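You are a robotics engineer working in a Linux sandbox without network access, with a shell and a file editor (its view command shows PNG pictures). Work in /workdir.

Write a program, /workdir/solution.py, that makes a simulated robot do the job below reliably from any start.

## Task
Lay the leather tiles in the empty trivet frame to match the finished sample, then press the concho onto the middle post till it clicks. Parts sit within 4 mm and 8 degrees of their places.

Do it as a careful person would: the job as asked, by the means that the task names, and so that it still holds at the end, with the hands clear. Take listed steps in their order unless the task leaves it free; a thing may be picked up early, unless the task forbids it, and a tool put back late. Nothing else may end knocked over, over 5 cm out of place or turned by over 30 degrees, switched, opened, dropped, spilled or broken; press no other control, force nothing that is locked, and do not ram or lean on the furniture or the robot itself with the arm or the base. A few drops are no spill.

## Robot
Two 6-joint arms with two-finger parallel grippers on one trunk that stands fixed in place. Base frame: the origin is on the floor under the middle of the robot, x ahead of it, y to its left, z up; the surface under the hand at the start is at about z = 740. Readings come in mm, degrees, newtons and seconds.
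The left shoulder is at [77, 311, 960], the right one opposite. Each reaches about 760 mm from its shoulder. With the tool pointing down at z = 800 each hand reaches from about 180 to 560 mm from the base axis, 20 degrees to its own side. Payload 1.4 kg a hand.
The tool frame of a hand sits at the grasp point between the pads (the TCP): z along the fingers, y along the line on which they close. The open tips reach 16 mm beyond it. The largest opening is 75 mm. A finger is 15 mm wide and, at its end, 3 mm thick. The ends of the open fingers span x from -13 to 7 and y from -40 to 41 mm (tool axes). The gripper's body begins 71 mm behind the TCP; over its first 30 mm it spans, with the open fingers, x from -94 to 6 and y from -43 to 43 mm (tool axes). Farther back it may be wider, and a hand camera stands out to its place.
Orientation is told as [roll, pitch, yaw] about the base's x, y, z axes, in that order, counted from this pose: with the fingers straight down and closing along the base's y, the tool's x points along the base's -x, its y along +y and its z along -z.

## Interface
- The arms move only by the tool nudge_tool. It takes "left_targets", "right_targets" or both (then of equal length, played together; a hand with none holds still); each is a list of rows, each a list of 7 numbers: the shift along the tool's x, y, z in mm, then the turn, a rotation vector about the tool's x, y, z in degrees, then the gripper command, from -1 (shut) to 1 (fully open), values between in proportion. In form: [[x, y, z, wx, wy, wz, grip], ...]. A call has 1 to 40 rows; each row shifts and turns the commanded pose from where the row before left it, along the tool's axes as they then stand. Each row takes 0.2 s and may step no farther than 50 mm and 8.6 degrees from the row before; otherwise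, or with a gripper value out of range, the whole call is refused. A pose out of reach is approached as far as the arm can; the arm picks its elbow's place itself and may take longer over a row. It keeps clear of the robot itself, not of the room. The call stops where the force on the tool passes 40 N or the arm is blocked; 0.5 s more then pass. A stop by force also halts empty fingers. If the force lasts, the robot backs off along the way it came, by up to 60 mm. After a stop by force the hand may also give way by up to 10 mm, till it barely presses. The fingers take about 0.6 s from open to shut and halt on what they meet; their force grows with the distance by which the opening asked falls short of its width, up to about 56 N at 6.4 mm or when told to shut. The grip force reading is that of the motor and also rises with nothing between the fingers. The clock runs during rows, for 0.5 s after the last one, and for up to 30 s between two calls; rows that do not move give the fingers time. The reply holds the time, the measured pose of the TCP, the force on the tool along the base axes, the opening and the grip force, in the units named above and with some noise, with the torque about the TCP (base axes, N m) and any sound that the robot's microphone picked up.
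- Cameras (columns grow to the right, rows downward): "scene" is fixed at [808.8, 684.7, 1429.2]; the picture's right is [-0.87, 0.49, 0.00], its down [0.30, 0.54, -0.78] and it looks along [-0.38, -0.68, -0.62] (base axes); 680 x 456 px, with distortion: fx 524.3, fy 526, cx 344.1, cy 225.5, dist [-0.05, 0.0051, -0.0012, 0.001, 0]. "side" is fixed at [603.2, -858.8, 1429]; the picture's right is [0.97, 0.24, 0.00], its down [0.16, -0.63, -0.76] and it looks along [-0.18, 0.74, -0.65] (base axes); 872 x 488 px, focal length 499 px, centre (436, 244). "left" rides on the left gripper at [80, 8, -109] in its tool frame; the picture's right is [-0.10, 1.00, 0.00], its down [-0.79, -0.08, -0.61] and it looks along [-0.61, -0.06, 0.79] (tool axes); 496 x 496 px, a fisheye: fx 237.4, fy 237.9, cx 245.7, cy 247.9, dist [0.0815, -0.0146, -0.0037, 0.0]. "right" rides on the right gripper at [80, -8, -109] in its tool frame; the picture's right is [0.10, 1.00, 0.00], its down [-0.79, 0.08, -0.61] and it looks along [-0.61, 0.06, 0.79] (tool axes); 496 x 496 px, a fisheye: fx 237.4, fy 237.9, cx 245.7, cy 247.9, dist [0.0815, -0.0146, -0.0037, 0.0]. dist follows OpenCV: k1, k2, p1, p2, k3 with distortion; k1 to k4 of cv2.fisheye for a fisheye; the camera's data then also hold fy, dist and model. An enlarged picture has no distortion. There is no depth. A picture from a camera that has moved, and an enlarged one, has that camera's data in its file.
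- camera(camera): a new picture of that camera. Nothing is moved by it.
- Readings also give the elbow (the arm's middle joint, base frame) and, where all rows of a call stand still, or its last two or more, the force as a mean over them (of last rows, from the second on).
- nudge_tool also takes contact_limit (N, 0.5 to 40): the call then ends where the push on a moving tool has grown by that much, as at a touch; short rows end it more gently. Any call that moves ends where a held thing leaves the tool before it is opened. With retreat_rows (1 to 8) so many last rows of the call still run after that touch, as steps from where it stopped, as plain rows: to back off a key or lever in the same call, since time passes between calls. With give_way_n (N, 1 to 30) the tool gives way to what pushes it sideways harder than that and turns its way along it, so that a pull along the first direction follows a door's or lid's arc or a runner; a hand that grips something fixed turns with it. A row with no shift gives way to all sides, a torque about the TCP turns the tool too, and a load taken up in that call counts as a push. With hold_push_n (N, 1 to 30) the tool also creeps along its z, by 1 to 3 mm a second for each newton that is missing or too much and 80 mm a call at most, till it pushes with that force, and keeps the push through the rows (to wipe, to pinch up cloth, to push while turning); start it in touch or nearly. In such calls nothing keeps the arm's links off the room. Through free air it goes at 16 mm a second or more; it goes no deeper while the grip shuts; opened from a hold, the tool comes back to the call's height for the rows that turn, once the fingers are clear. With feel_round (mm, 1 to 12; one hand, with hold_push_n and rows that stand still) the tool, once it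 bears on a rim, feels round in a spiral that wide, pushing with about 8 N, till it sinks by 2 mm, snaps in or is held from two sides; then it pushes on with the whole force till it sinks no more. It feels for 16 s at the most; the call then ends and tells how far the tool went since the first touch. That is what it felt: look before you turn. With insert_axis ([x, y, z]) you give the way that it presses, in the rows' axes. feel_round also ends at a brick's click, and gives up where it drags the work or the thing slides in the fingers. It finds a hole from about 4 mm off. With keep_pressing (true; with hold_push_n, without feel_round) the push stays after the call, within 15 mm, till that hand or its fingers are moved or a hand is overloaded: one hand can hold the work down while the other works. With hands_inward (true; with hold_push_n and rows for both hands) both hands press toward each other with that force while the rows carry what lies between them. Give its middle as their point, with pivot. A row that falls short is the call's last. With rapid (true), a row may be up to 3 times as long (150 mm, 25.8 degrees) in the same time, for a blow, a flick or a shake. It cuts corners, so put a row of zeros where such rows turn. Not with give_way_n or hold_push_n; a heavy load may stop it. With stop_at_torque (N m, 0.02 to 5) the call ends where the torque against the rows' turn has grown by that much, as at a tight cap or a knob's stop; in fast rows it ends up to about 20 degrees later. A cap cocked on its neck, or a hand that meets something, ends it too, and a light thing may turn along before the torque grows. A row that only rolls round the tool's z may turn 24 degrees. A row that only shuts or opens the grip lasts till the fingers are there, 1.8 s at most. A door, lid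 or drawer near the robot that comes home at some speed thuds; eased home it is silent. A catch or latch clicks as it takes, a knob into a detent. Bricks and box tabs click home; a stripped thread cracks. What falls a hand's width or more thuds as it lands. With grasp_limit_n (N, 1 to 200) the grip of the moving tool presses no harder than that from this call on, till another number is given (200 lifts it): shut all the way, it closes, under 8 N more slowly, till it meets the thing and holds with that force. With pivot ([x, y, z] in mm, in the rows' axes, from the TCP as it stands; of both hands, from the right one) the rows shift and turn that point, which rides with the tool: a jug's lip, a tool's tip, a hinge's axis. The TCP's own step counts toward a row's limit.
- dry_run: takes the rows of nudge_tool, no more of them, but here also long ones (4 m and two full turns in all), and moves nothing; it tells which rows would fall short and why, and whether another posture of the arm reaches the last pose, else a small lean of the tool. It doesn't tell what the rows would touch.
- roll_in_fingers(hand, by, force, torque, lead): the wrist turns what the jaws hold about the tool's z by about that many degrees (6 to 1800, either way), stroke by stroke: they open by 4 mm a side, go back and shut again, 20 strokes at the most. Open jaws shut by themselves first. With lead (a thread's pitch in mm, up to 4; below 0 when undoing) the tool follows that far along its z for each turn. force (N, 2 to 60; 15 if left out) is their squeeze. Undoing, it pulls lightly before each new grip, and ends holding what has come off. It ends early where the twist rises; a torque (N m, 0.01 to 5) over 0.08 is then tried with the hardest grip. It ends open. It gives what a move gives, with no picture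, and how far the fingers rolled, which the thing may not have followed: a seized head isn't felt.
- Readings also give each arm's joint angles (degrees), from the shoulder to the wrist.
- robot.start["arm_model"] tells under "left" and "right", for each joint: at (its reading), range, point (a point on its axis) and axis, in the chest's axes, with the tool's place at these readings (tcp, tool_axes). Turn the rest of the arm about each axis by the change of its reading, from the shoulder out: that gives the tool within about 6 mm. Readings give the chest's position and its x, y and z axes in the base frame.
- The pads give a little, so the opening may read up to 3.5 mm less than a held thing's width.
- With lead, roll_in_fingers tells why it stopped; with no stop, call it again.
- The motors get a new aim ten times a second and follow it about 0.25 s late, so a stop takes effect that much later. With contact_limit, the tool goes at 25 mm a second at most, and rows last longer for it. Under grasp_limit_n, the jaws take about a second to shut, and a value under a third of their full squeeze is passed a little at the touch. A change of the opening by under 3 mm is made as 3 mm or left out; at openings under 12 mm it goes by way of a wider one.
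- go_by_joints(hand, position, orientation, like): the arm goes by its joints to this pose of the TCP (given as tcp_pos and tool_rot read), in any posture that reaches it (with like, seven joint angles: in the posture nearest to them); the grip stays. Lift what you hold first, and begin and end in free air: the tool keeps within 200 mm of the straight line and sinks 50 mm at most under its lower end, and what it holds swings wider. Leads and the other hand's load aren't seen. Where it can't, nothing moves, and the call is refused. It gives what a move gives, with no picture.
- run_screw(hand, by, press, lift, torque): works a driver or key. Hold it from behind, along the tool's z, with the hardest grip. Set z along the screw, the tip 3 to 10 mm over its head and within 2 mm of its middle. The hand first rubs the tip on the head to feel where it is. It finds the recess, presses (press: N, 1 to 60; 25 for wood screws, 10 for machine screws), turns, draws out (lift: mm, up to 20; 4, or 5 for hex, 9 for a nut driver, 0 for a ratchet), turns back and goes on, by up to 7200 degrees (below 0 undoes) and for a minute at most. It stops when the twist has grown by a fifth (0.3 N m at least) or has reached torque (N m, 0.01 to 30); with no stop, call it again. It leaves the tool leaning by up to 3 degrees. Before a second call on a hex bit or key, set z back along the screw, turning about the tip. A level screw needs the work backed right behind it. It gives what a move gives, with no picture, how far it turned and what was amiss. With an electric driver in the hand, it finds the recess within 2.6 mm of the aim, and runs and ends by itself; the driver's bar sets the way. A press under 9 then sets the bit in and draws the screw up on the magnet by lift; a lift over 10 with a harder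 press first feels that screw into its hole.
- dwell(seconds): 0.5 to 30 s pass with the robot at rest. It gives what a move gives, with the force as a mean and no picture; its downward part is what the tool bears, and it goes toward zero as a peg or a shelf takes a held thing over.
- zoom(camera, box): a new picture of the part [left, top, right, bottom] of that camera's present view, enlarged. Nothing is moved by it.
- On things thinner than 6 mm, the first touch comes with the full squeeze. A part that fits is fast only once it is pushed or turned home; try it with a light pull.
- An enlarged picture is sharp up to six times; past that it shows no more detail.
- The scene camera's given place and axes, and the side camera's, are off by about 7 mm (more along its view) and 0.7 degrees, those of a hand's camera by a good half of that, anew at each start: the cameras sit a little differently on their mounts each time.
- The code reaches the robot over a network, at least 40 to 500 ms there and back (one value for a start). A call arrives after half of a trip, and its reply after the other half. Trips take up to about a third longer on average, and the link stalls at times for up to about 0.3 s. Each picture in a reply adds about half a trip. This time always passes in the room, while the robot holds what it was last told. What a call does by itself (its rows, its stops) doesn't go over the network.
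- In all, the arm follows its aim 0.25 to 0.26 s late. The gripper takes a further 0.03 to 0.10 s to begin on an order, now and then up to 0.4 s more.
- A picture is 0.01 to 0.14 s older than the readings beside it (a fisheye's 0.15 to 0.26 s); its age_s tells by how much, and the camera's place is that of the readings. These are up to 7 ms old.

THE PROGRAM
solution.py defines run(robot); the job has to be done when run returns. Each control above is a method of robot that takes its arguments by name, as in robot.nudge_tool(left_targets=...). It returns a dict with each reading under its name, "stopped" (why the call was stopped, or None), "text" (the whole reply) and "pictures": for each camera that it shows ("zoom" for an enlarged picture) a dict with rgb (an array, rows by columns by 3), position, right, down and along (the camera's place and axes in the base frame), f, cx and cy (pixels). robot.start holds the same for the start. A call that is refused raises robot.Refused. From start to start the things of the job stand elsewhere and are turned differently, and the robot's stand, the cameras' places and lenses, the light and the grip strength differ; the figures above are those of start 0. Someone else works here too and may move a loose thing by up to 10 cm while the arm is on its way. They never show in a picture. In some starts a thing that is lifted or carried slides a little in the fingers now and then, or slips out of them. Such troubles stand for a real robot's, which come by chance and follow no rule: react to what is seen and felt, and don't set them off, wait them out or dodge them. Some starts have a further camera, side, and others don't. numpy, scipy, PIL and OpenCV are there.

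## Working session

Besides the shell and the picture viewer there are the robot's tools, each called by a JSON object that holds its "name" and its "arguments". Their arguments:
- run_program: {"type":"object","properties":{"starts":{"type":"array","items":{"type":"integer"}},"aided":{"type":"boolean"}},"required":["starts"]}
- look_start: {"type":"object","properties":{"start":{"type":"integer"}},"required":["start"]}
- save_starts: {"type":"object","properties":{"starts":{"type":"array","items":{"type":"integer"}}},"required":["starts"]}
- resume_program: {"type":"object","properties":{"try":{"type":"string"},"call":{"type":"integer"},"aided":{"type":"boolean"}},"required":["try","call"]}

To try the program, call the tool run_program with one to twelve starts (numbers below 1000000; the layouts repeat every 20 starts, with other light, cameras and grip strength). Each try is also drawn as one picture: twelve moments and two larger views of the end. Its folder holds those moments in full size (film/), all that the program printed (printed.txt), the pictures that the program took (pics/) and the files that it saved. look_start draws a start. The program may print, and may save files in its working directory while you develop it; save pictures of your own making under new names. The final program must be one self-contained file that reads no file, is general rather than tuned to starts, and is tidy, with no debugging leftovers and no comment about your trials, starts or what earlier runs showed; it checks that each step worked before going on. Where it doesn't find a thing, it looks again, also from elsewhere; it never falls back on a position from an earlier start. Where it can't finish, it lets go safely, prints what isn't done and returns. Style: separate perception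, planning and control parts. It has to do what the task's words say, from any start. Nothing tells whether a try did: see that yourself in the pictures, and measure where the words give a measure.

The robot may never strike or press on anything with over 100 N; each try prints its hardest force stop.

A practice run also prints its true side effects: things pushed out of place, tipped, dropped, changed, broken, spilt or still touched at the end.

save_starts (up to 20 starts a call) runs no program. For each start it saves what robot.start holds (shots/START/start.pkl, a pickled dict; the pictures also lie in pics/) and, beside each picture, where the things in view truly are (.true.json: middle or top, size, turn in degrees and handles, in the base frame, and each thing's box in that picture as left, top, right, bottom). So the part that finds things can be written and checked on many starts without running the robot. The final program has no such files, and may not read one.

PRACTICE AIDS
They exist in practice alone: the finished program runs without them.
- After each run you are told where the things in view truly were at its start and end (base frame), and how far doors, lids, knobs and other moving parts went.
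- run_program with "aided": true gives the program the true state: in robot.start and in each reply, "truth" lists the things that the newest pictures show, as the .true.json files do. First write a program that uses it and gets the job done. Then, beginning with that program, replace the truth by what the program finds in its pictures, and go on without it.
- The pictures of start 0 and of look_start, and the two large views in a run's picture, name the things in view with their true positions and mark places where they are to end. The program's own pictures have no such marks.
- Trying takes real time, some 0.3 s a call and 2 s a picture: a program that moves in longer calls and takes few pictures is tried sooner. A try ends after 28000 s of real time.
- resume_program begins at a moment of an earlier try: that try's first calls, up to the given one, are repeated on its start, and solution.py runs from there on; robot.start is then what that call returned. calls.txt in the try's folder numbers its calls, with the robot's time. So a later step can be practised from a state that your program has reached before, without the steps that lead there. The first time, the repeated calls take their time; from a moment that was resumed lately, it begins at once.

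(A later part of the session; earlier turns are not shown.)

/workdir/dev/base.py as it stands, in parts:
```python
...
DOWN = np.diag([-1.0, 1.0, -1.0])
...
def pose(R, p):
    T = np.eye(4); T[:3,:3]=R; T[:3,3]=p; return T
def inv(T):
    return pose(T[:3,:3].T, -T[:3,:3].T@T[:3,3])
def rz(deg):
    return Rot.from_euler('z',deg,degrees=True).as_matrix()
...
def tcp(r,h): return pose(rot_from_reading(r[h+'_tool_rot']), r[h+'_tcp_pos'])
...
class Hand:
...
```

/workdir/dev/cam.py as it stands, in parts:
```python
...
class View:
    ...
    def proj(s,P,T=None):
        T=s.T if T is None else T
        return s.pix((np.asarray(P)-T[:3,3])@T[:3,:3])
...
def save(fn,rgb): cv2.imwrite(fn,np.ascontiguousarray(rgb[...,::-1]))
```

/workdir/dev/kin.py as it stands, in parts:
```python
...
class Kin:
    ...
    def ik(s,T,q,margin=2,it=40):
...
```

View /workdir/tmp/a.png

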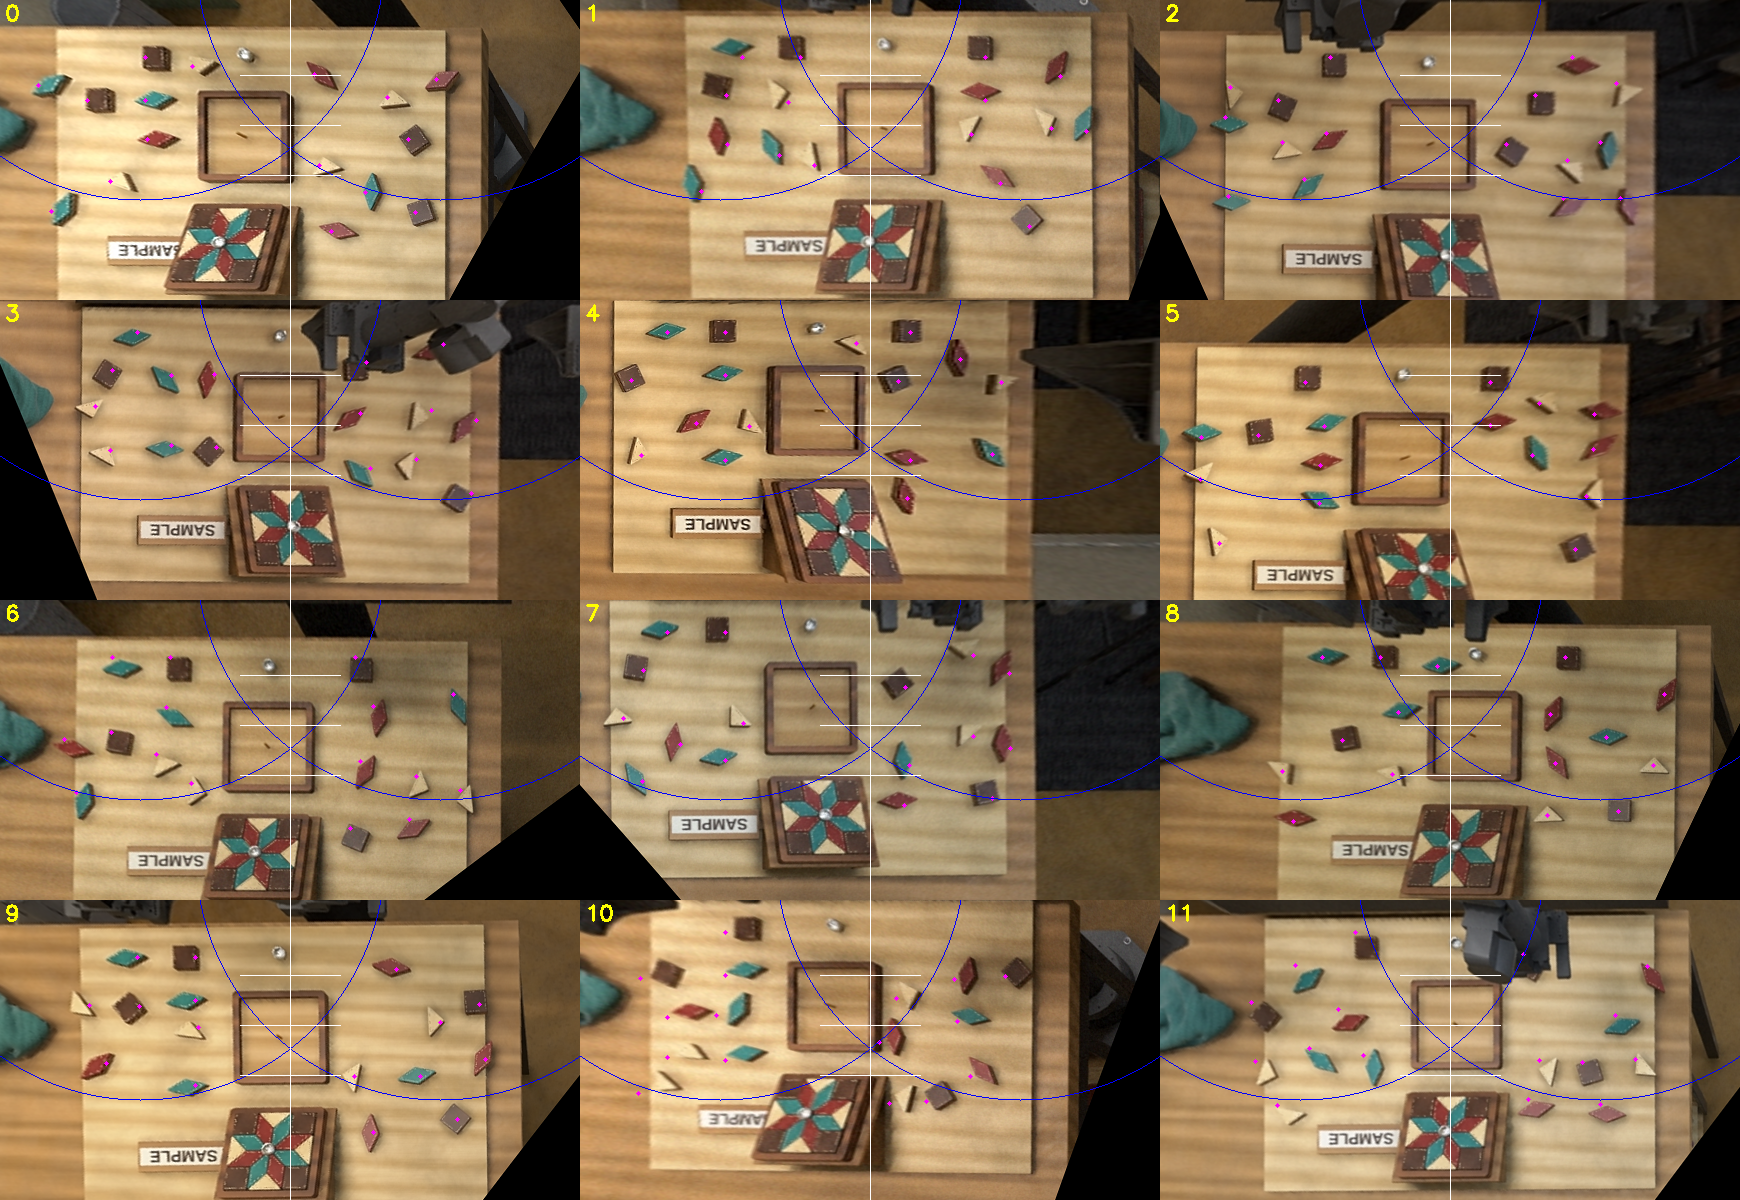

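View /workdir/tmp/b.png

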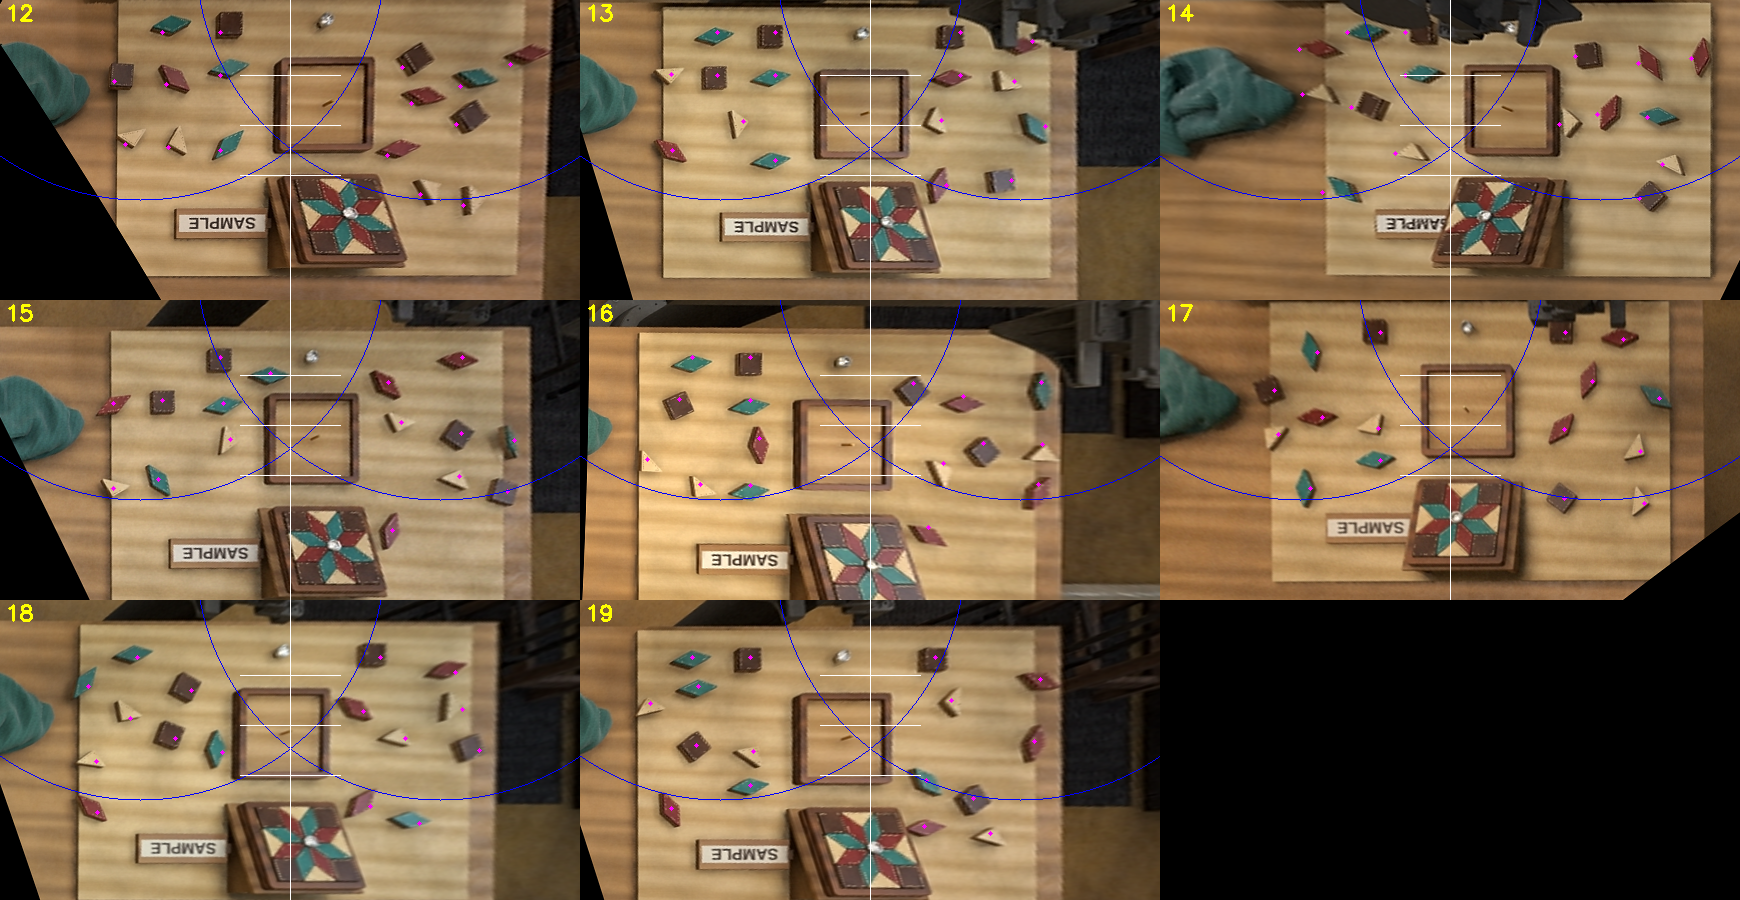

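```bash
cd /workdir; cat > dev/explib.py <<'EOF'
import sys; sys.path.insert(0,'/workdir/dev')
from cam import *
from kin import Kin,J
import pickle
def lean_pose(p,yaw,pitch=0,roll=0):
    return pose(rz(yaw)@Rot.from_euler('yx',[-pitch,roll],degrees=True).as_matrix()@DOWN,p)
class Exp:
    def __init__(s,robot):
        s.robot=robot; s.log=[]; s.H={h:Hand(robot,h) for h in('left','right')}
        s.K={h:Kin(robot.start,h) for h in s.H}
        s.M={h:inv(tcp(robot.start,h))@View(robot.start['pictures'][h]).T for h in s.H}
        s.V={h:View(p) for h,p in robot.start['pictures'].items()}
        s.last=robot.start
    def go(s,h,T,**kw):
        q,e=s.K[h].ik(T,np.array(s.last[h+'_joint angles'])[J])
        if e>0.1: print('UNREACHABLE',h,T[:3,3],e); return None
        r=s.H[h].go(T,**kw); s.last=r
        s.log.append(dict(kind='go',h=h,cmd=T.copy(),r={k:v for k,v in r.items() if k not in('pictures','text')}))
        if r['stopped']: print('STOP',r['stopped'])
        return r
    def shot(s,cam,box=None,tag=''):
        r=s.robot.camera(camera=cam) if box is None else s.robot.zoom(camera=cam,box=[int(b) for b in box])
        p=list(r['pictures'].values())[0]
        s.log.append(dict(kind='pic',tag=tag,cam=cam,box=box,pic=p,truth=r.get('truth'),r={k:v for k,v in s.last.items() if k not in('pictures','truth','text')}))
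    def zat(s,cam,P,w,tag=''):
        v=s.V[cam]; T=tcp(s.last,cam)@s.M[cam] if cam in s.H else v.T
        u,vv=v.proj(np.array(P,float),T); H,W=v.rgb.shape[:2]; hh=w*H/W
        u=np.clip(u,w,W-w); vv=np.clip(vv,hh,H-hh)
        s.shot(cam,[u-w,vv-hh,u+w,vv+hh],tag)
    def done(s): pickle.dump(s.log,open('log.pkl','wb'))
EOF
cat > solution.py <<'EOF'
import sys; sys.path.insert(0,'/workdir/dev')
from explib import *
def run(robot):
    E=Exp(robot)
    F=np.array([425,-105,755.])
    E.go('right',lean_pose([420,-105,900],0))
    # deadband
    p0=np.array([420,-105,815.])
    E.go('right',lean_pose(p0,0)); E.zat('right',F,110,'db')
    for ax in range(3):
        seq=list(np.arange(1,9))+list(np.arange(7,-9,-1))+list(np.arange(-7,1))
        for d in seq:
            p=p0.copy(); p[ax]+=d*0.75
            E.go('right',lean_pose(p,0))
            if d%4==0: E.zat('right',F,110,'db')
    for d in list(np.arange(1,5))+list(np.arange(3,-5,-1)):
        E.go('right',lean_pose(p0,d*0.5))
    # frame views
    for p,yaw,pit in (([420,-105,830],0,0),([420,-105,830],90,0),([420,-105,830],130,0),([420,-105,830],-60,0),([460,-105,830],0,0),([380,-105,820],0,20),([480,-50,820],40,0),([480,-160,820],-40,0)):
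        if E.go('right',lean_pose(p,yaw,pit),extra=2) is None: continue
        E.shot('right',None,'frame'); E.zat('right',F,130,'frame'); E.zat('right',F,42,'post')
    E.go('right',lean_pose([480,-105,900],0,10))
    for p,yaw,pit in (([560,-105,880],0,20),([560,-130,870],20,20),([560,-60,870],40,25)):
        if E.go('right',lean_pose(p,yaw,pit),extra=2) is None: continue
        E.shot('right',None,'sample'); E.zat('right',[620,-105,790],110,'sample')
    E.go('right',lean_pose([400,-200,900],0,0))
    for p,yaw,pit in (([290,-105,800],0,0),([240,-105,800],40,25)):
        if E.go('right',lean_pose(p,yaw,pit),extra=2) is None: continue
        E.zat('right',[265,-105,757],42,'concho')
    E.go('right',lean_pose([350,-300,900],0,0))
    for p,yaw in (([340,-260,850],0),([400,-300,850],60)):
        E.go('right',lean_pose(p,yaw),extra=2); E.shot('right',None,'survey')
        for P in ([350,-290,760],[429,-285,760],[265,-290,760],[282,-196,760],[350,-405,760],[512,-360,760]):
            E.zat('right',P,50,f'tile {P}')
    E.done()
EOF
```

```text
(no output)
```

{"name": "run_program", "arguments": {"starts": [0], "aided": true}}

```text
start 0: the program ran to its end; ended at 148 s after 191 calls; force stops 0; side effects: none; picture: runs/005_start0/film.png
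truly, at the start (base frame, mm): leather diamond tile middle [299.0, 48.0, 754.0], turned -132.0 degrees; leather diamond tile middle [350.0, -290.0, 754.0], turned -82.0 degrees; leather diamond tile middle [429.0, -285.0, 754.0], turned -84.0 degrees; leather diamond tile middle [534.0, 151.0, 754.0], turned -3.0 degrees; leather diamond tile middle [309.0, 293.0, 754.0], turned -63.0 degrees; leather diamond tile middle [572.0, -478.0, 754.0], turned 152.0 degrees; leather diamond tile middle [613.0, 82.0, 754.0], turned 78.0 degrees; leather diamond tile middle [321.0, -504.0, 754.0], turned -59.0 degrees; leather triangle tile middle [345.0, 195.0, 754.0], turned 6.0 degrees; leather triangle tile middle [481.0, 58.0, 754.0], turned 14.0 degrees; leather triangle tile middle [282.0, -196.0, 754.0], turned 170.0 degrees; leather triangle tile middle [512.0, -360.0, 754.0], turned -19.0 degrees; leather square tile middle [575.0, 250.0, 754.0], turned -27.0 degrees; leather square tile middle [429.0, 237.0, 754.0], turned 80.0 degrees; leather square tile middle [265.0, -290.0, 754.0], turned -45.0 degrees; leather square tile middle [350.0, -405.0, 754.0], turned -44.0 degrees
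truly, at the end (base frame, mm): leather diamond tile middle [299.0, 48.0, 754.0], turned -132.0 degrees; leather diamond tile middle [350.0, -290.0, 754.0], turned -82.0 degrees; leather diamond tile middle [429.0, -285.0, 754.0], turned -84.0 degrees; leather diamond tile middle [534.0, 151.0, 754.0], turned -3.0 degrees; leather diamond tile middle [309.0, 293.0, 754.0], turned -63.0 degrees; leather diamond tile middle [572.0, -478.0, 754.0], turned 152.0 degrees; leather diamond tile middle [613.0, 82.0, 754.0], turned 78.0 degrees; leather diamond tile middle [321.0, -504.0, 754.0], turned -59.0 degrees; leather triangle tile middle [345.0, 195.0, 754.0], turned 6.0 degrees; leather triangle tile middle [481.0, 58.0, 754.0], turned 14.0 degrees; leather triangle tile middle [282.0, -196.0, 754.0], turned 170.0 degrees; leather triangle tile middle [512.0, -360.0, 754.0], turned -19.0 degrees; leather square tile middle [575.0, 250.0, 754.0], turned -27.0 degrees; leather square tile middle [429.0, 237.0, 754.0], turned 80.0 degrees; leather square tile middle [265.0, -290.0, 754.0], turned -45.0 degrees; leather square tile middle [350.0, -405.0, 754.0], turned -44.0 degrees
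UNREACHABLE right [ 420. -105.  830.] 157.361297641784
UNREACHABLE right [480. -50. 820.] 7.494469923779093
```

```bash
cd /workdir; cat > tmp/r.py <<'EOF'
import sys; sys.path.insert(0,'dev')
from explib import *
np.set_printoptions(suppress=True,precision=2,linewidth=200)
st=pickle.load(open('shots/0/start.pkl','rb')); K=Kin(st,'right')
log=pickle.load(open('runs/005_start0/log.pkl','rb'))
for l in [l for l in log if l['kind']=='go'][1:112]:
    q0=np.array(l['r']['right_joint angles'])[J]
    qc,_=K.ik(l['cmd'],q0); qm,_=K.ik(tcp(l['r'],'right'),q0)
    print(l['cmd'][:3,3],l['r']['right_tcp_pos'],l['r']['right_tool_rot'],qm-qc,q0-qc)
EOF
python3 tmp/r.py
```

```text
[ 420. -105.  815.] [419.6, -105.5, 816.8] [0.2, -0.2, 0.2] [-0.05 -0.53  0.49 -0.22 -0.09 -0.25] [-0.05 -0.53  0.43 -0.11 -0.1  -0.25]
[ 420.75 -105.    815.  ] [420.6, -105.8, 815.9] [0.2, -0.1, 0.1] [-0.13 -0.35  0.4  -0.22 -0.14 -0.23] [-0.11 -0.39  0.41 -0.23 -0.1  -0.21]
[ 421.5 -105.   815. ] [421.5, -105.7, 815.6] [0.2, -0.1, 0.1] [-0.12 -0.29  0.36 -0.25 -0.14 -0.22] [-0.07 -0.34  0.39 -0.26 -0.1  -0.17]
[ 422.25 -105.    815.  ] [423.6, -104.9, 816.4] [0.2, -0.2, 0.1] [-0.09 -0.09 -0.22  0.04 -0.09 -0.19] [-0.13 -0.1  -0.23  0.02 -0.1  -0.23]
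[ 423. -105.  815.] [424.2, -104.8, 815.9] [0.2, -0.2, 0.1] [-0.07 -0.07 -0.13 -0.07 -0.09 -0.17] [-0.09 -0.05 -0.15 -0.11 -0.1  -0.19]
[ 423.75 -105.    815.  ] [424.2, -104.7, 815.9] [0.2, -0.2, 0.1] [-0.02 -0.21  0.13 -0.19 -0.09 -0.12] [-0.05 -0.21  0.14 -0.24 -0.1  -0.15]
[ 424.5 -105.   815. ] [425.6, -104.9, 815.6] [0.2, -0.2, 0.1] [-0.07 -0.07 -0.05 -0.14 -0.1  -0.17] [-0.11 -0.07 -0.08 -0.16 -0.1  -0.1 ]
[ 425.25 -105.    815.  ] [425.9, -104.8, 815.9] [0.2, -0.1, 0.1] [-0.05 -0.09 -0.08 -0.01 -0.14 -0.15] [-0.06 -0.12 -0.09 -0.09 -0.1  -0.06]
[ 426. -105.  815.] [426.0, -104.7, 816.0] [0.2, -0.1, 0.1] [-0.01 -0.22  0.15 -0.1  -0.14 -0.11] [-0.02 -0.28  0.2  -0.22 -0.1  -0.02]
[ 425.25 -105.    815.  ] [424.7, -105.3, 814.9] [0.1, 0.0, 0.1] [-0.03 -0.17  0.34 -0.21 -0.09 -0.13] [-0.06 -0.12  0.31 -0.19 -0.1  -0.16]
[ 424.5 -105.   815. ] [423.5, -105.3, 814.3] [0.1, 0.1, 0.2] [-0.01 -0.11  0.39 -0.23 -0.13 -0.21] [-0.01 -0.07  0.32 -0.16 -0.1  -0.2 ]
[ 423.75 -105.    815.  ] [423.4, -105.3, 814.3] [0.1, 0.1, 0.2] [-0.05  0.02  0.15 -0.12 -0.13 -0.25] [-0.05  0.09  0.04 -0.04 -0.1  -0.25]
[ 423. -105.  815.] [422.3, -105.6, 814.7] [0.1, 0.2, 0.2] [-0.08 -0.02  0.14  0.01 -0.18 -0.28] [ 0.01 -0.05  0.15 -0.01 -0.1  -0.29]
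[ 422.25 -105.    815.  ] [421.6, -105.2, 814.9] [0.1, 0.2, 0.3] [-0.03  0.02  0.02  0.09 -0.18 -0.33] [ 0.07  0.   -0.03  0.12 -0.1  -0.23]
[ 421.5 -105.   815. ] [421.6, -105.2, 814.9] [0.1, 0.2, 0.3] [-0.07  0.18 -0.26  0.22 -0.18 -0.37] [ 0.03  0.16 -0.31  0.24 -0.1  -0.27]
[ 420.75 -105.    815.  ] [420.4, -105.5, 814.0] [0.1, 0.2, 0.3] [-0.08  0.13  0.04 -0.04 -0.18 -0.38] [-0.01  0.11  0.01  0.07 -0.1  -0.31]
[ 420. -105.  815.] [419.6, -105.2, 814.8] [0.1, 0.2, 0.3] [-0.04  0.08 -0.06  0.12 -0.18 -0.34] [ 0.05  0.07 -0.07  0.09 -0.1  -0.35]
[ 419.25 -105.    815.  ] [419.5, -105.9, 814.1] [0.1, 0.1, 0.3] [-0.14  0.11  0.03 -0.1  -0.13 -0.44] [-0.09  0.12 -0.05  0.02 -0.1  -0.39]
[ 418.5 -105.   815. ] [418.4, -105.5, 814.9] [0.1, 0.1, 0.3] [-0.07  0.01  0.02  0.01 -0.13 -0.37] [-0.04  0.07 -0.02  0.04 -0.1  -0.34]
[ 417.75 -105.    815.  ] [417.3, -105.8, 814.3] [0.1, 0.1, 0.3] [-0.09 -0.04  0.25 -0.17 -0.13 -0.39] [-0.08  0.03  0.1  -0.03 -0.1  -0.38]
[ 417. -105.  815.] [416.4, -105.4, 813.4] [0.1, 0.2, 0.3] [-0.05  0.14  0.17 -0.18 -0.18 -0.35] [-0.02  0.18  0.13 -0.11 -0.1  -0.32]
[ 416.25 -105.    815.  ] [415.6, -105.2, 813.5] [0.1, 0.2, 0.3] [-0.03  0.14  0.15 -0.15 -0.18 -0.33] [ 0.04  0.13  0.05 -0.09 -0.1  -0.36]
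[ 415.5 -105.   815. ] [415.9, -105.0, 814.4] [0.1, 0.1, 0.4] [-0.04  0.21 -0.22  0.05 -0.13 -0.44] [-0.01  0.18 -0.22  0.13 -0.1  -0.4 ]
[ 414.75 -105.    815.  ] [414.5, -105.1, 814.3] [0.0, 0.2, 0.0] [-0.03  0.18 -0.12  0.12 -0.09 -0.03] [-0.05  0.13 -0.09  0.05 -0.1  -0.05]
[ 414. -105.  815.] [414.3, -105.5, 814.6] [0.0, 0.2, 0.0] [-0.11  0.23 -0.27  0.22 -0.09 -0.11] [-0.09  0.18 -0.26  0.17 -0.1  -0.09]
[ 414.75 -105.    815.  ] [414.3, -105.5, 814.6] [0.0, 0.2, 0.0] [-0.07  0.08 -0.    0.11 -0.09 -0.07] [-0.05  0.03  0.01  0.05 -0.1  -0.05]
[ 415.5 -105.   815. ] [414.3, -105.5, 814.6] [0.0, 0.2, 0.0] [-0.02 -0.07  0.27 -0.01 -0.09 -0.02] [-0.01 -0.12  0.28 -0.07 -0.1  -0.  ]
[ 416.25 -105.    815.  ] [416.0, -104.9, 815.1] [0.1, 0.0, 0.0] [-0.01 -0.09  0.14 -0.09 -0.09 -0.01] [ 0.04 -0.07  0.15 -0.09 -0.1   0.04]
[ 417. -105.  815.] [417.8, -104.4, 815.5] [0.2, -0.1, -0.1] [-0.04 -0.   -0.13 -0.04 -0.14  0.07] [-0.02 -0.02 -0.17  0.09 -0.1   0.08]
[ 417.75 -105.    815.  ] [417.8, -104.4, 815.5] [0.2, -0.1, -0.1] [ 0.01 -0.15  0.14 -0.16 -0.14  0.11] [ 0.02 -0.17  0.1  -0.03 -0.1   0.12]
[ 418.5 -105.   815. ] [418.4, -104.3, 815.3] [0.2, -0.1, -0.1] [ 0.03 -0.16  0.19 -0.21 -0.14  0.13] [ 0.06 -0.13  0.08 -0.16 -0.1   0.16]
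[ 419.25 -105.    815.  ] [419.8, -104.3, 815.8] [0.2, -0.1, -0.2] [-0.02 -0.08 -0.08 -0.03 -0.14  0.18] [ 0.01 -0.08 -0.05 -0.08 -0.1   0.21]
[ 420. -105.  815.] [421.1, -104.0, 815.4] [0.2, -0.1, -0.2] [-0.01  0.1  -0.3   0.02 -0.14  0.19] [ 0.05  0.07 -0.37  0.09 -0.1   0.25]
[ 420.   -104.25  815.  ] [420.6, -103.2, 815.3] [0.2, -0.1, -0.2] [ 0.02  0.01 -0.11 -0.08 -0.14  0.22] [ 0.06 -0.01 -0.13 -0.07 -0.1   0.16]
[ 420.  -103.5  815. ] [420.5, -103.2, 815.4] [0.2, -0.1, -0.1] [-0.05 -0.08  0.04 -0.13 -0.14  0.05] [-0.03 -0.08 -0.   -0.03 -0.1   0.08]
[ 420.   -102.75  815.  ] [420.5, -102.7, 815.2] [0.2, 0.0, -0.1] [-0.1  -0.   -0.05 -0.04 -0.18  0.  ] [-0.01 -0.06  0.04 -0.09 -0.1  -0.01]
[ 420. -102.  815.] [420.2, -101.6, 815.5] [0.2, -0.1, 0.0] [-0.02 -0.14  0.11 -0.15 -0.14 -0.02] [ 0.   -0.03 -0.13 -0.05 -0.1   0.  ]
[ 420.   -101.25  815.  ] [420.3, -101.6, 815.5] [0.2, -0.1, 0.0] [-0.11 -0.19  0.21 -0.19 -0.14 -0.11] [-0.08 -0.11  0.01 -0.11 -0.1  -0.08]
[ 420.  -100.5  815. ] [420.7, -100.2, 816.1] [0.2, -0.1, 0.0] [-0.06 -0.09 -0.11  0.03 -0.14 -0.05] [-0.07 -0.08 -0.15  0.03 -0.1  -0.07]
[420.   -99.75 815.  ] [420.6, -99.8, 816.1] [0.2, -0.1, 0.0] [-0.09 -0.15 -0.01 -0.02 -0.14 -0.09] [-0.05 -0.16 -0.01 -0.03 -0.1  -0.05]
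[420. -99. 815.] [420.5, -99.4, 816.1] [0.2, -0.1, 0.0] [-0.12 -0.21  0.09 -0.06 -0.13 -0.12] [-0.04 -0.24  0.13 -0.1  -0.1  -0.14]
[420.   -99.75 815.  ] [420.5, -99.4, 816.1] [0.2, -0.1, 0.0] [-0.04 -0.13 -0.05 -0.   -0.13 -0.04] [ 0.05 -0.16 -0.01 -0.03 -0.1  -0.05]
[ 420.  -100.5  815. ] [420.6, -100.5, 815.8] [0.2, 0.0, -0.1] [-0.11 -0.04 -0.13  0.08 -0.18 -0.01] [-0.07 -0.08 -0.05  0.03 -0.1   0.03]
[ 420.   -101.25  815.  ] [420.5, -100.5, 815.7] [0.2, 0.0, -0.1] [-0.02  0.03 -0.22  0.1  -0.18  0.08] [ 0.02 -0.01 -0.19  0.09 -0.1   0.12]
[ 420. -102.  815.] [419.6, -101.6, 815.0] [0.1, 0.1, -0.2] [ 0.   -0.01  0.03  0.02 -0.13  0.2 ] [ 0.    0.07 -0.13  0.05 -0.1   0.2 ]
[ 420.   -102.75  815.  ] [420.1, -102.2, 814.6] [0.1, 0.2, -0.2] [-0.03  0.24 -0.29  0.19 -0.18  0.17] [-0.01  0.14 -0.06  0.11 -0.1   0.29]
[ 420.  -103.5  815. ] [420.3, -102.5, 814.5] [0.1, 0.2, -0.3] [ 0.01  0.32 -0.43  0.24 -0.18  0.31] [ 0.07  0.22 -0.3   0.17 -0.1   0.28]
[ 420.   -104.25  815.  ] [419.9, -104.3, 814.7] [0.1, 0.2, -0.3] [-0.09  0.12 -0.11  0.12 -0.18  0.21] [-0.04  0.09 -0.14  0.13 -0.1   0.26]
[ 420. -105.  815.] [420.1, -105.2, 814.9] [0.1, 0.1, -0.3] [-0.1   0.04 -0.02  0.03 -0.13  0.2 ] [-0.05  0.07 -0.07  0.09 -0.1   0.25]
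[ 420.   -105.75  815.  ] [420.0, -105.2, 814.9] [0.1, 0.2, -0.3] [-0.03  0.18 -0.27  0.22 -0.18  0.27] [ 0.03  0.14 -0.2   0.25 -0.1   0.33]
[ 420.  -106.5  815. ] [419.6, -106.3, 815.0] [0.1, 0.1, -0.3] [-0.03 -0.03  0.08 -0.   -0.13  0.27] [ 0.02  0.02 -0.04  0.11 -0.1   0.22]
[ 420.   -107.25  815.  ] [419.6, -106.5, 814.7] [0.0, 0.2, -0.3] [ 0.05  0.18 -0.21  0.21 -0.09  0.35] [ 0.01  0.19 -0.17  0.17 -0.1   0.31]
[ 420. -108.  815.] [419.6, -107.7, 814.1] [0.0, 0.2, -0.3] [-0.    0.18 -0.08  0.07 -0.09  0.3 ] [-0.01  0.16 -0.1   0.03 -0.1   0.29]
[ 420.   -108.75  815.  ] [420.0, -108.8, 814.1] [0.0, 0.2, -0.3] [-0.06  0.23 -0.16  0.11 -0.09  0.23] [-0.02  0.23 -0.23  0.09 -0.1   0.28]
[ 420.  -109.5  815. ] [419.2, -109.7, 814.3] [0.0, 0.2, -0.3] [-0.04  0.04  0.14  0.   -0.09  0.26] [-0.03  0.01  0.14  0.05 -0.1   0.27]
[ 420.   -110.25  815.  ] [419.6, -110.2, 814.4] [0.0, 0.2, -0.3] [-0.03  0.13 -0.06  0.11 -0.09  0.27] [-0.05  0.18 -0.09  0.11 -0.1   0.25]
[ 420. -111.  815.] [419.8, -111.3, 814.7] [0.0, 0.2, -0.3] [-0.08  0.12 -0.1   0.16 -0.09  0.22] [-0.06  0.05 -0.02  0.06 -0.1   0.24]
[ 420.   -110.25  815.  ] [419.7, -110.8, 814.4] [0.0, 0.2, -0.2] [-0.1   0.11 -0.01  0.08 -0.09  0.1 ] [-0.05  0.08  0.11  0.01 -0.1   0.15]
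[ 420.  -109.5  815. ] [419.9, -110.2, 814.7] [0.1, 0.1, -0.2] [-0.14 -0.03  0.14 -0.06 -0.13  0.06] [-0.13 -0.09  0.14 -0.05 -0.1   0.07]
[ 420.   -108.75  815.  ] [420.2, -109.1, 815.3] [0.1, -0.1, -0.1] [-0.08 -0.16  0.19 -0.17 -0.05  0.02] [-0.12 -0.06  0.07 -0.11 -0.1  -0.02]
[ 420. -108.  815.] [420.1, -108.3, 815.8] [0.1, 0.0, 0.0] [-0.07 -0.12  0.02  0.06 -0.09 -0.07] [-0.11 -0.14 -0.    0.03 -0.1  -0.01]
[ 420.   -107.25  815.  ] [420.1, -108.3, 815.7] [0.1, 0.0, 0.0] [-0.16 -0.18  0.16 -0.02 -0.09 -0.16] [-0.19 -0.21  0.13 -0.03 -0.1  -0.09]
[ 420.  -106.5  815. ] [420.4, -107.4, 815.9] [0.2, -0.1, 0.0] [-0.18 -0.25  0.22 -0.15 -0.14 -0.18] [-0.18 -0.28  0.16 -0.09 -0.1  -0.18]
[ 420.   -105.75  815.  ] [420.5, -106.5, 816.1] [0.2, -0.1, 0.0] [-0.16 -0.24  0.14 -0.08 -0.14 -0.16] [-0.17 -0.26 -0.   -0.05 -0.1  -0.17]
[ 420. -105.  815.] [420.4, -106.4, 815.9] [0.2, -0.1, 0.0] [-0.23 -0.3   0.31 -0.19 -0.14 -0.23] [-0.15 -0.23  0.23 -0.11 -0.1  -0.25]
[ 420.   -105.    815.75] [420.6, -105.1, 816.4] [0.2, -0.1, 0.0] [-0.1  -0.12  0.03 -0.09 -0.14 -0.1 ] [-0.05 -0.17 -0.   -0.04 -0.1  -0.05]
[ 420.  -105.   816.5] [420.5, -105.2, 816.2] [0.2, -0.1, 0.0] [-0.1  -0.07  0.17 -0.28 -0.14 -0.1 ] [-0.05 -0.01  0.07 -0.17 -0.1  -0.15]
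[ 420.   -105.    817.25] [420.0, -105.7, 817.2] [0.1, 0.1, 0.0] [-0.13 -0.01  0.06  0.01 -0.13 -0.13] [-0.15 -0.05  0.04  0.   -0.1  -0.15]
[ 420. -105.  818.] [420.1, -105.6, 817.1] [0.1, 0.1, 0.0] [-0.12  0.09  0.08 -0.12 -0.13 -0.12] [-0.15  0.01  0.11 -0.13 -0.1  -0.15]
[ 420.   -105.    818.75] [420.1, -105.6, 817.1] [0.1, 0.1, 0.0] [-0.12  0.15  0.15 -0.25 -0.13 -0.12] [-0.15  0.08  0.18 -0.26 -0.1  -0.15]
[ 420.  -105.   819.5] [420.2, -105.6, 818.3] [0.1, 0.1, 0.0] [-0.13  0.13  0.07 -0.16 -0.13 -0.13] [-0.15  0.14 -0.05 -0.09 -0.1  -0.15]
[ 420.   -105.    820.25] [419.9, -105.2, 820.0] [0.0, 0.2, 0.0] [-0.05  0.16 -0.2   0.21 -0.09 -0.05] [-0.05  0.09 -0.17  0.17 -0.1  -0.05]
[ 420. -105.  821.] [420.0, -105.2, 819.8] [0.1, 0.2, 0.0] [-0.09  0.22 -0.07 -0.01 -0.18 -0.09] [-0.05  0.15 -0.1  -0.06 -0.1  -0.05]
[ 420.   -105.    820.25] [420.0, -105.2, 819.9] [0.1, 0.1, 0.0] [-0.07  0.06 -0.   -0.01 -0.13 -0.07] [-0.05  0.09 -0.17  0.07 -0.1  -0.05]
[ 420.  -105.   819.5] [419.0, -105.6, 819.2] [0.0, 0.2, 0.0] [-0.05 -0.06  0.21  0.03 -0.09 -0.05] [-0.05 -0.06  0.15  0.01 -0.1  -0.05]
[ 420.   -105.    818.75] [419.2, -105.5, 819.0] [0.0, 0.2, 0.0] [-0.05 -0.05  0.07  0.16 -0.09 -0.05] [-0.05 -0.02  0.08  0.14 -0.1  -0.05]
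[ 420. -105.  818.] [419.5, -105.1, 818.1] [0.1, 0.1, 0.0] [-0.03 -0.07  0.12 -0.   -0.13 -0.03] [-0.05 -0.09  0.11  0.07 -0.1  -0.05]
[ 420.   -105.    817.25] [419.7, -105.4, 818.1] [0.1, 0.0, 0.0] [-0.06 -0.21  0.18 -0.01 -0.09 -0.06] [-0.05 -0.15  0.04  0.1  -0.1  -0.05]
[ 420.  -105.   816.5] [420.1, -105.2, 816.6] [0.1, 0.1, 0.0] [-0.08  0.04 -0.08  0.09 -0.13 -0.08] [-0.05 -0.01 -0.03  0.13 -0.1  -0.05]
[ 420.   -105.    815.75] [419.7, -105.3, 815.8] [0.1, 0.1, 0.0] [-0.07 -0.04  0.09  0.   -0.13 -0.07] [-0.05 -0.07  0.1   0.06 -0.1  -0.05]
[ 420. -105.  815.] [419.9, -105.6, 815.0] [0.1, 0.1, 0.0] [-0.11 -0.03  0.07  0.01 -0.13 -0.11] [-0.05 -0.13  0.13 -0.   -0.1  -0.05]
[ 420.   -105.    814.25] [419.4, -105.9, 814.1] [0.1, 0.1, -0.1] [-0.13 -0.16  0.34 -0.13 -0.13 -0.03] [-0.15 -0.09  0.26 -0.17 -0.1  -0.05]
[ 420.  -105.   813.5] [419.4, -105.6, 813.7] [0.1, 0.1, 0.0] [-0.09 -0.15  0.24 -0.04 -0.13 -0.09] [-0.05 -0.06  0.09  0.06 -0.1  -0.05]
[ 420.   -105.    812.75] [419.5, -105.5, 813.8] [0.1, 0.1, 0.0] [-0.08 -0.19  0.11  0.13 -0.13 -0.08] [-0.05 -0.12  0.03  0.19 -0.1  -0.05]
[ 420. -105.  812.] [419.5, -105.8, 813.2] [0.1, 0.1, -0.1] [-0.12 -0.24  0.16  0.12 -0.13 -0.02] [-0.15 -0.18  0.16  0.12 -0.1  -0.05]
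[ 420.   -105.    811.25] [419.7, -105.0, 811.7] [0.1, 0.1, 0.0] [-0.03 -0.05 -0.    0.1  -0.13 -0.03] [-0.05 -0.05 -0.01  0.05 -0.1  -0.05]
[ 420.  -105.   810.5] [420.1, -105.6, 810.6] [0.1, 0.0, -0.1] [-0.12 -0.1   0.15 -0.1  -0.09 -0.02] [-0.05 -0.11  0.13 -0.02 -0.1  -0.05]
[ 420.   -105.    809.75] [420.2, -105.6, 809.7] [0.1, 0.0, -0.1] [-0.12 -0.06  0.13 -0.11 -0.09 -0.02] [-0.15 -0.08  0.16 -0.09 -0.1  -0.05]
[ 420. -105.  809.] [420.1, -105.6, 809.7] [0.1, 0.0, -0.1] [-0.12 -0.15  0.1   0.01 -0.09 -0.02] [-0.15 -0.14  0.1   0.04 -0.1  -0.05]
[ 420.   -105.    809.75] [420.1, -105.6, 809.7] [0.1, 0.0, -0.1] [-0.12 -0.08  0.16 -0.12 -0.09 -0.02] [-0.15 -0.08  0.16 -0.09 -0.1  -0.05]
[ 420.  -105.   810.5] [420.1, -105.7, 809.9] [0.1, 0.0, -0.1] [-0.13 -0.04  0.23 -0.23 -0.09 -0.03] [-0.15 -0.01  0.13 -0.12 -0.1  -0.05]
[ 420.   -105.    811.25] [420.1, -105.3, 810.6] [0.1, 0.0, -0.1] [-0.08 -0.    0.16 -0.2  -0.09  0.02] [-0.05  0.05  0.09 -0.15 -0.1   0.05]
[ 420. -105.  812.] [420.1, -105.1, 811.2] [0.1, 0.1, -0.1] [-0.08  0.12 -0.01 -0.07 -0.13  0.02] [-0.05  0.12  0.06 -0.18 -0.1   0.05]
[ 420.   -105.    812.75] [419.8, -104.5, 811.6] [0.1, 0.1, -0.1] [ 0.01  0.15  0.03 -0.13 -0.13  0.11] [ 0.05  0.18  0.03 -0.11 -0.1   0.05]
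[ 420.  -105.   813.5] [420.2, -105.3, 811.9] [0.1, 0.1, -0.1] [-0.1   0.19  0.06 -0.21 -0.13 -0.  ] [-0.05  0.14  0.09 -0.24 -0.1   0.05]
[ 420.   -105.    814.25] [420.2, -105.4, 812.8] [0.1, 0.1, -0.1] [-0.12  0.17  0.07 -0.19 -0.13 -0.02] [-0.05  0.21  0.06 -0.17 -0.1   0.05]
[ 420. -105.  815.] [420.3, -105.4, 812.8] [0.1, 0.1, -0.1] [-0.12  0.25  0.1  -0.3  -0.13 -0.02] [-0.05  0.27  0.13 -0.3  -0.1   0.05]
[ 420. -105.  815.] [420.3, -105.2, 813.8] [0.1, 0.1, 0.2] [-0.12  0.17 -0.   -0.12 -0.13  0.18] [-0.1   0.23 -0.   -0.14 -0.1   0.2 ]
[ 420. -105.  815.] [420.4, -105.3, 814.2] [0.1, 0.1, 0.6] [-0.14  0.14 -0.04 -0.05 -0.13  0.26] [-0.14  0.19 -0.03 -0.07 -0.1   0.36]
[ 420. -105.  815.] [420.5, -105.3, 814.8] [0.1, 0.1, 1.2] [-0.14  0.12 -0.15  0.08 -0.13  0.16] [-0.19  0.16 -0.17  0.1  -0.1   0.21]
[ 420. -105.  815.] [419.9, -104.9, 815.0] [0.1, 0.1, 1.6] [-0.07  0.01 -0.01  0.04 -0.13  0.33] [-0.03  0.02 -0.   -0.02 -0.1   0.27]
[ 420. -105.  815.] [420.1, -105.1, 814.6] [0.1, 0.1, 1.5] [-0.07  0.1  -0.06  0.01 -0.13 -0.07] [-0.09  0.06 -0.07  0.   -0.1  -0.09]
[ 420. -105.  815.] [420.3, -104.1, 815.4] [0.1, 0.0, 1.1] [ 0.06  0.09 -0.25  0.12 -0.09 -0.04] [ 0.06  0.09 -0.33  0.13 -0.1  -0.14]
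[ 420. -105.  815.] [420.1, -104.8, 814.9] [0.1, 0.1, 0.8] [-0.01  0.12 -0.18  0.11 -0.13 -0.31] [ 0.    0.13 -0.3   0.16 -0.1  -0.3 ]
[ 420. -105.  815.] [419.8, -104.3, 814.9] [0.0, 0.2, 0.2] [ 0.08  0.24 -0.37  0.31 -0.09 -0.12] [ 0.05  0.27 -0.37  0.29 -0.1  -0.15]
[ 420. -105.  815.] [419.9, -104.5, 814.8] [0.0, 0.2, -0.2] [ 0.06  0.25 -0.37  0.3  -0.09 -0.24] [ 0.09  0.21 -0.34  0.33 -0.1  -0.31]
[ 420. -105.  815.] [420.0, -104.9, 814.7] [0.0, 0.2, -0.7] [ 0.01  0.24 -0.33  0.27 -0.09 -0.3 ] [ 0.04  0.25 -0.41  0.36 -0.1  -0.26]
[ 420. -105.  815.] [420.6, -104.3, 815.2] [0.1, 0.1, -1.4] [ 0.01  0.23 -0.45  0.26 -0.13 -0.09] [ 0.08  0.28 -0.58  0.39 -0.1  -0.02]
[ 420. -105.  815.] [419.3, -105.1, 814.4] [0.0, 0.3, -1.6] [ 0.01  0.2  -0.17  0.23 -0.14 -0.39] [ 0.02  0.32 -0.35  0.32 -0.1  -0.38]
[ 420. -105.  830.] [420.9, -104.8, 829.1] [-0.1, 0.4, -0.3] [-0.08  0.67 -0.92  0.64 -0.09  0.21] [-0.05  0.64 -0.88  0.63 -0.1   0.15]
[ 420. -105.  830.] [418.9, -105.2, 828.8] [0.4, 0.1, 89.5] [-0.02  0.3  -0.22  0.3  -0.14  0.48] [-0.07  0.4  -0.49  0.39 -0.11  0.43]
```

```bash
cd /workdir; cat > dev/lm.py <<'EOF'
import sys; sys.path.insert(0,'/workdir/dev')
from cam import *
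def montage(ims,nc,fn,w=None,labels=None):
    ims=[i.copy() if w is None else cv2.resize(i,(w,int(i.shape[0]*w/i.shape[1])),interpolation=cv2.INTER_AREA if i.shape[1]>w else cv2.INTER_CUBIC) for i in ims]
    h=max(i.shape[0] for i in ims); W=max(i.shape[1] for i in ims)
    ims=[np.ascontiguousarray(np.pad(i,((0,h-i.shape[0]),(0,W-i.shape[1]),(0,0)))) for i in ims]
    if labels is not None:
        for i,l in zip(ims,labels): cv2.putText(i,str(l),(4,14),0,0.45,(255,255,0),1)
    while len(ims)%nc: ims.append(np.zeros_like(ims[0]))
    save(fn,np.vstack([np.hstack(ims[k:k+nc]) for k in range(0,len(ims),nc)]))
EOF
cat > tmp/r.py <<'EOF'
import sys; sys.path.insert(0,'dev')
from lm import *
log=[l for l in pickle.load(open('runs/005_start0/log.pkl','rb')) if l['kind']=='pic']
S=[(i,l) for i,l in enumerate(log) if l['tag'] in('post','concho','sample') and l['box'] is not None]
montage([l['pic']['rgb'] for i,l in S],4,'tmp/a.png',labels=[(i,l['tag']) for i,l in S],w=440)
EOF
python3 tmp/r.py
```

```text
(no output)
```

View /workdir/tmp/a.png

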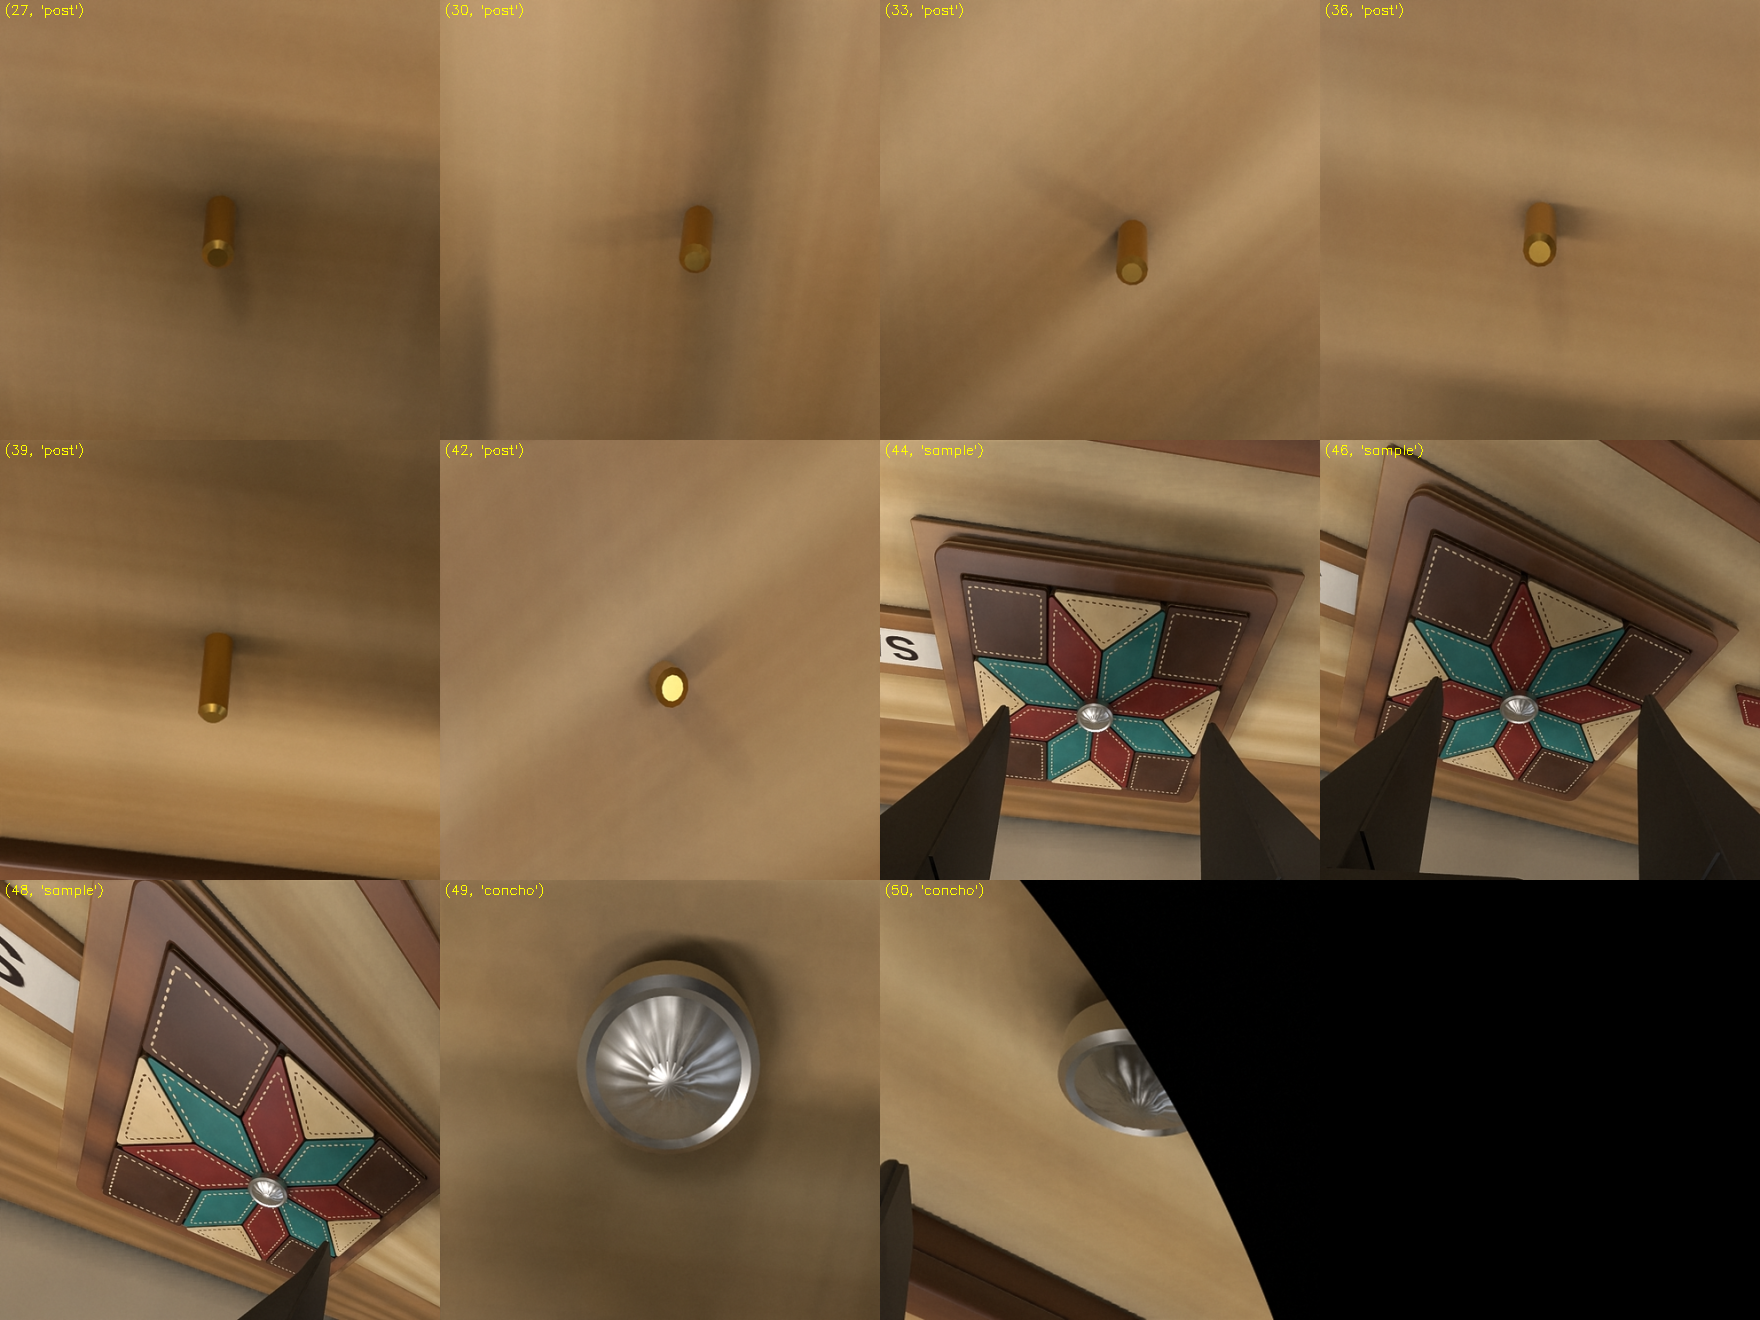

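```bash
cd /workdir; cat > tmp/r.py <<'EOF'
import sys; sys.path.insert(0,'dev')
from lm import *
log=[l for l in pickle.load(open('runs/005_start0/log.pkl','rb')) if l['kind']=='pic']
S=[(i,l) for i,l in enumerate(log) if l['tag'].startswith('tile')]
montage([l['pic']['rgb'] for i,l in S],4,'tmp/a.png',labels=[(i,l['tag'],l['pic']['f']) for i,l in S],w=440)
EOF
python3 tmp/r.py
```

```text
(no output)
```

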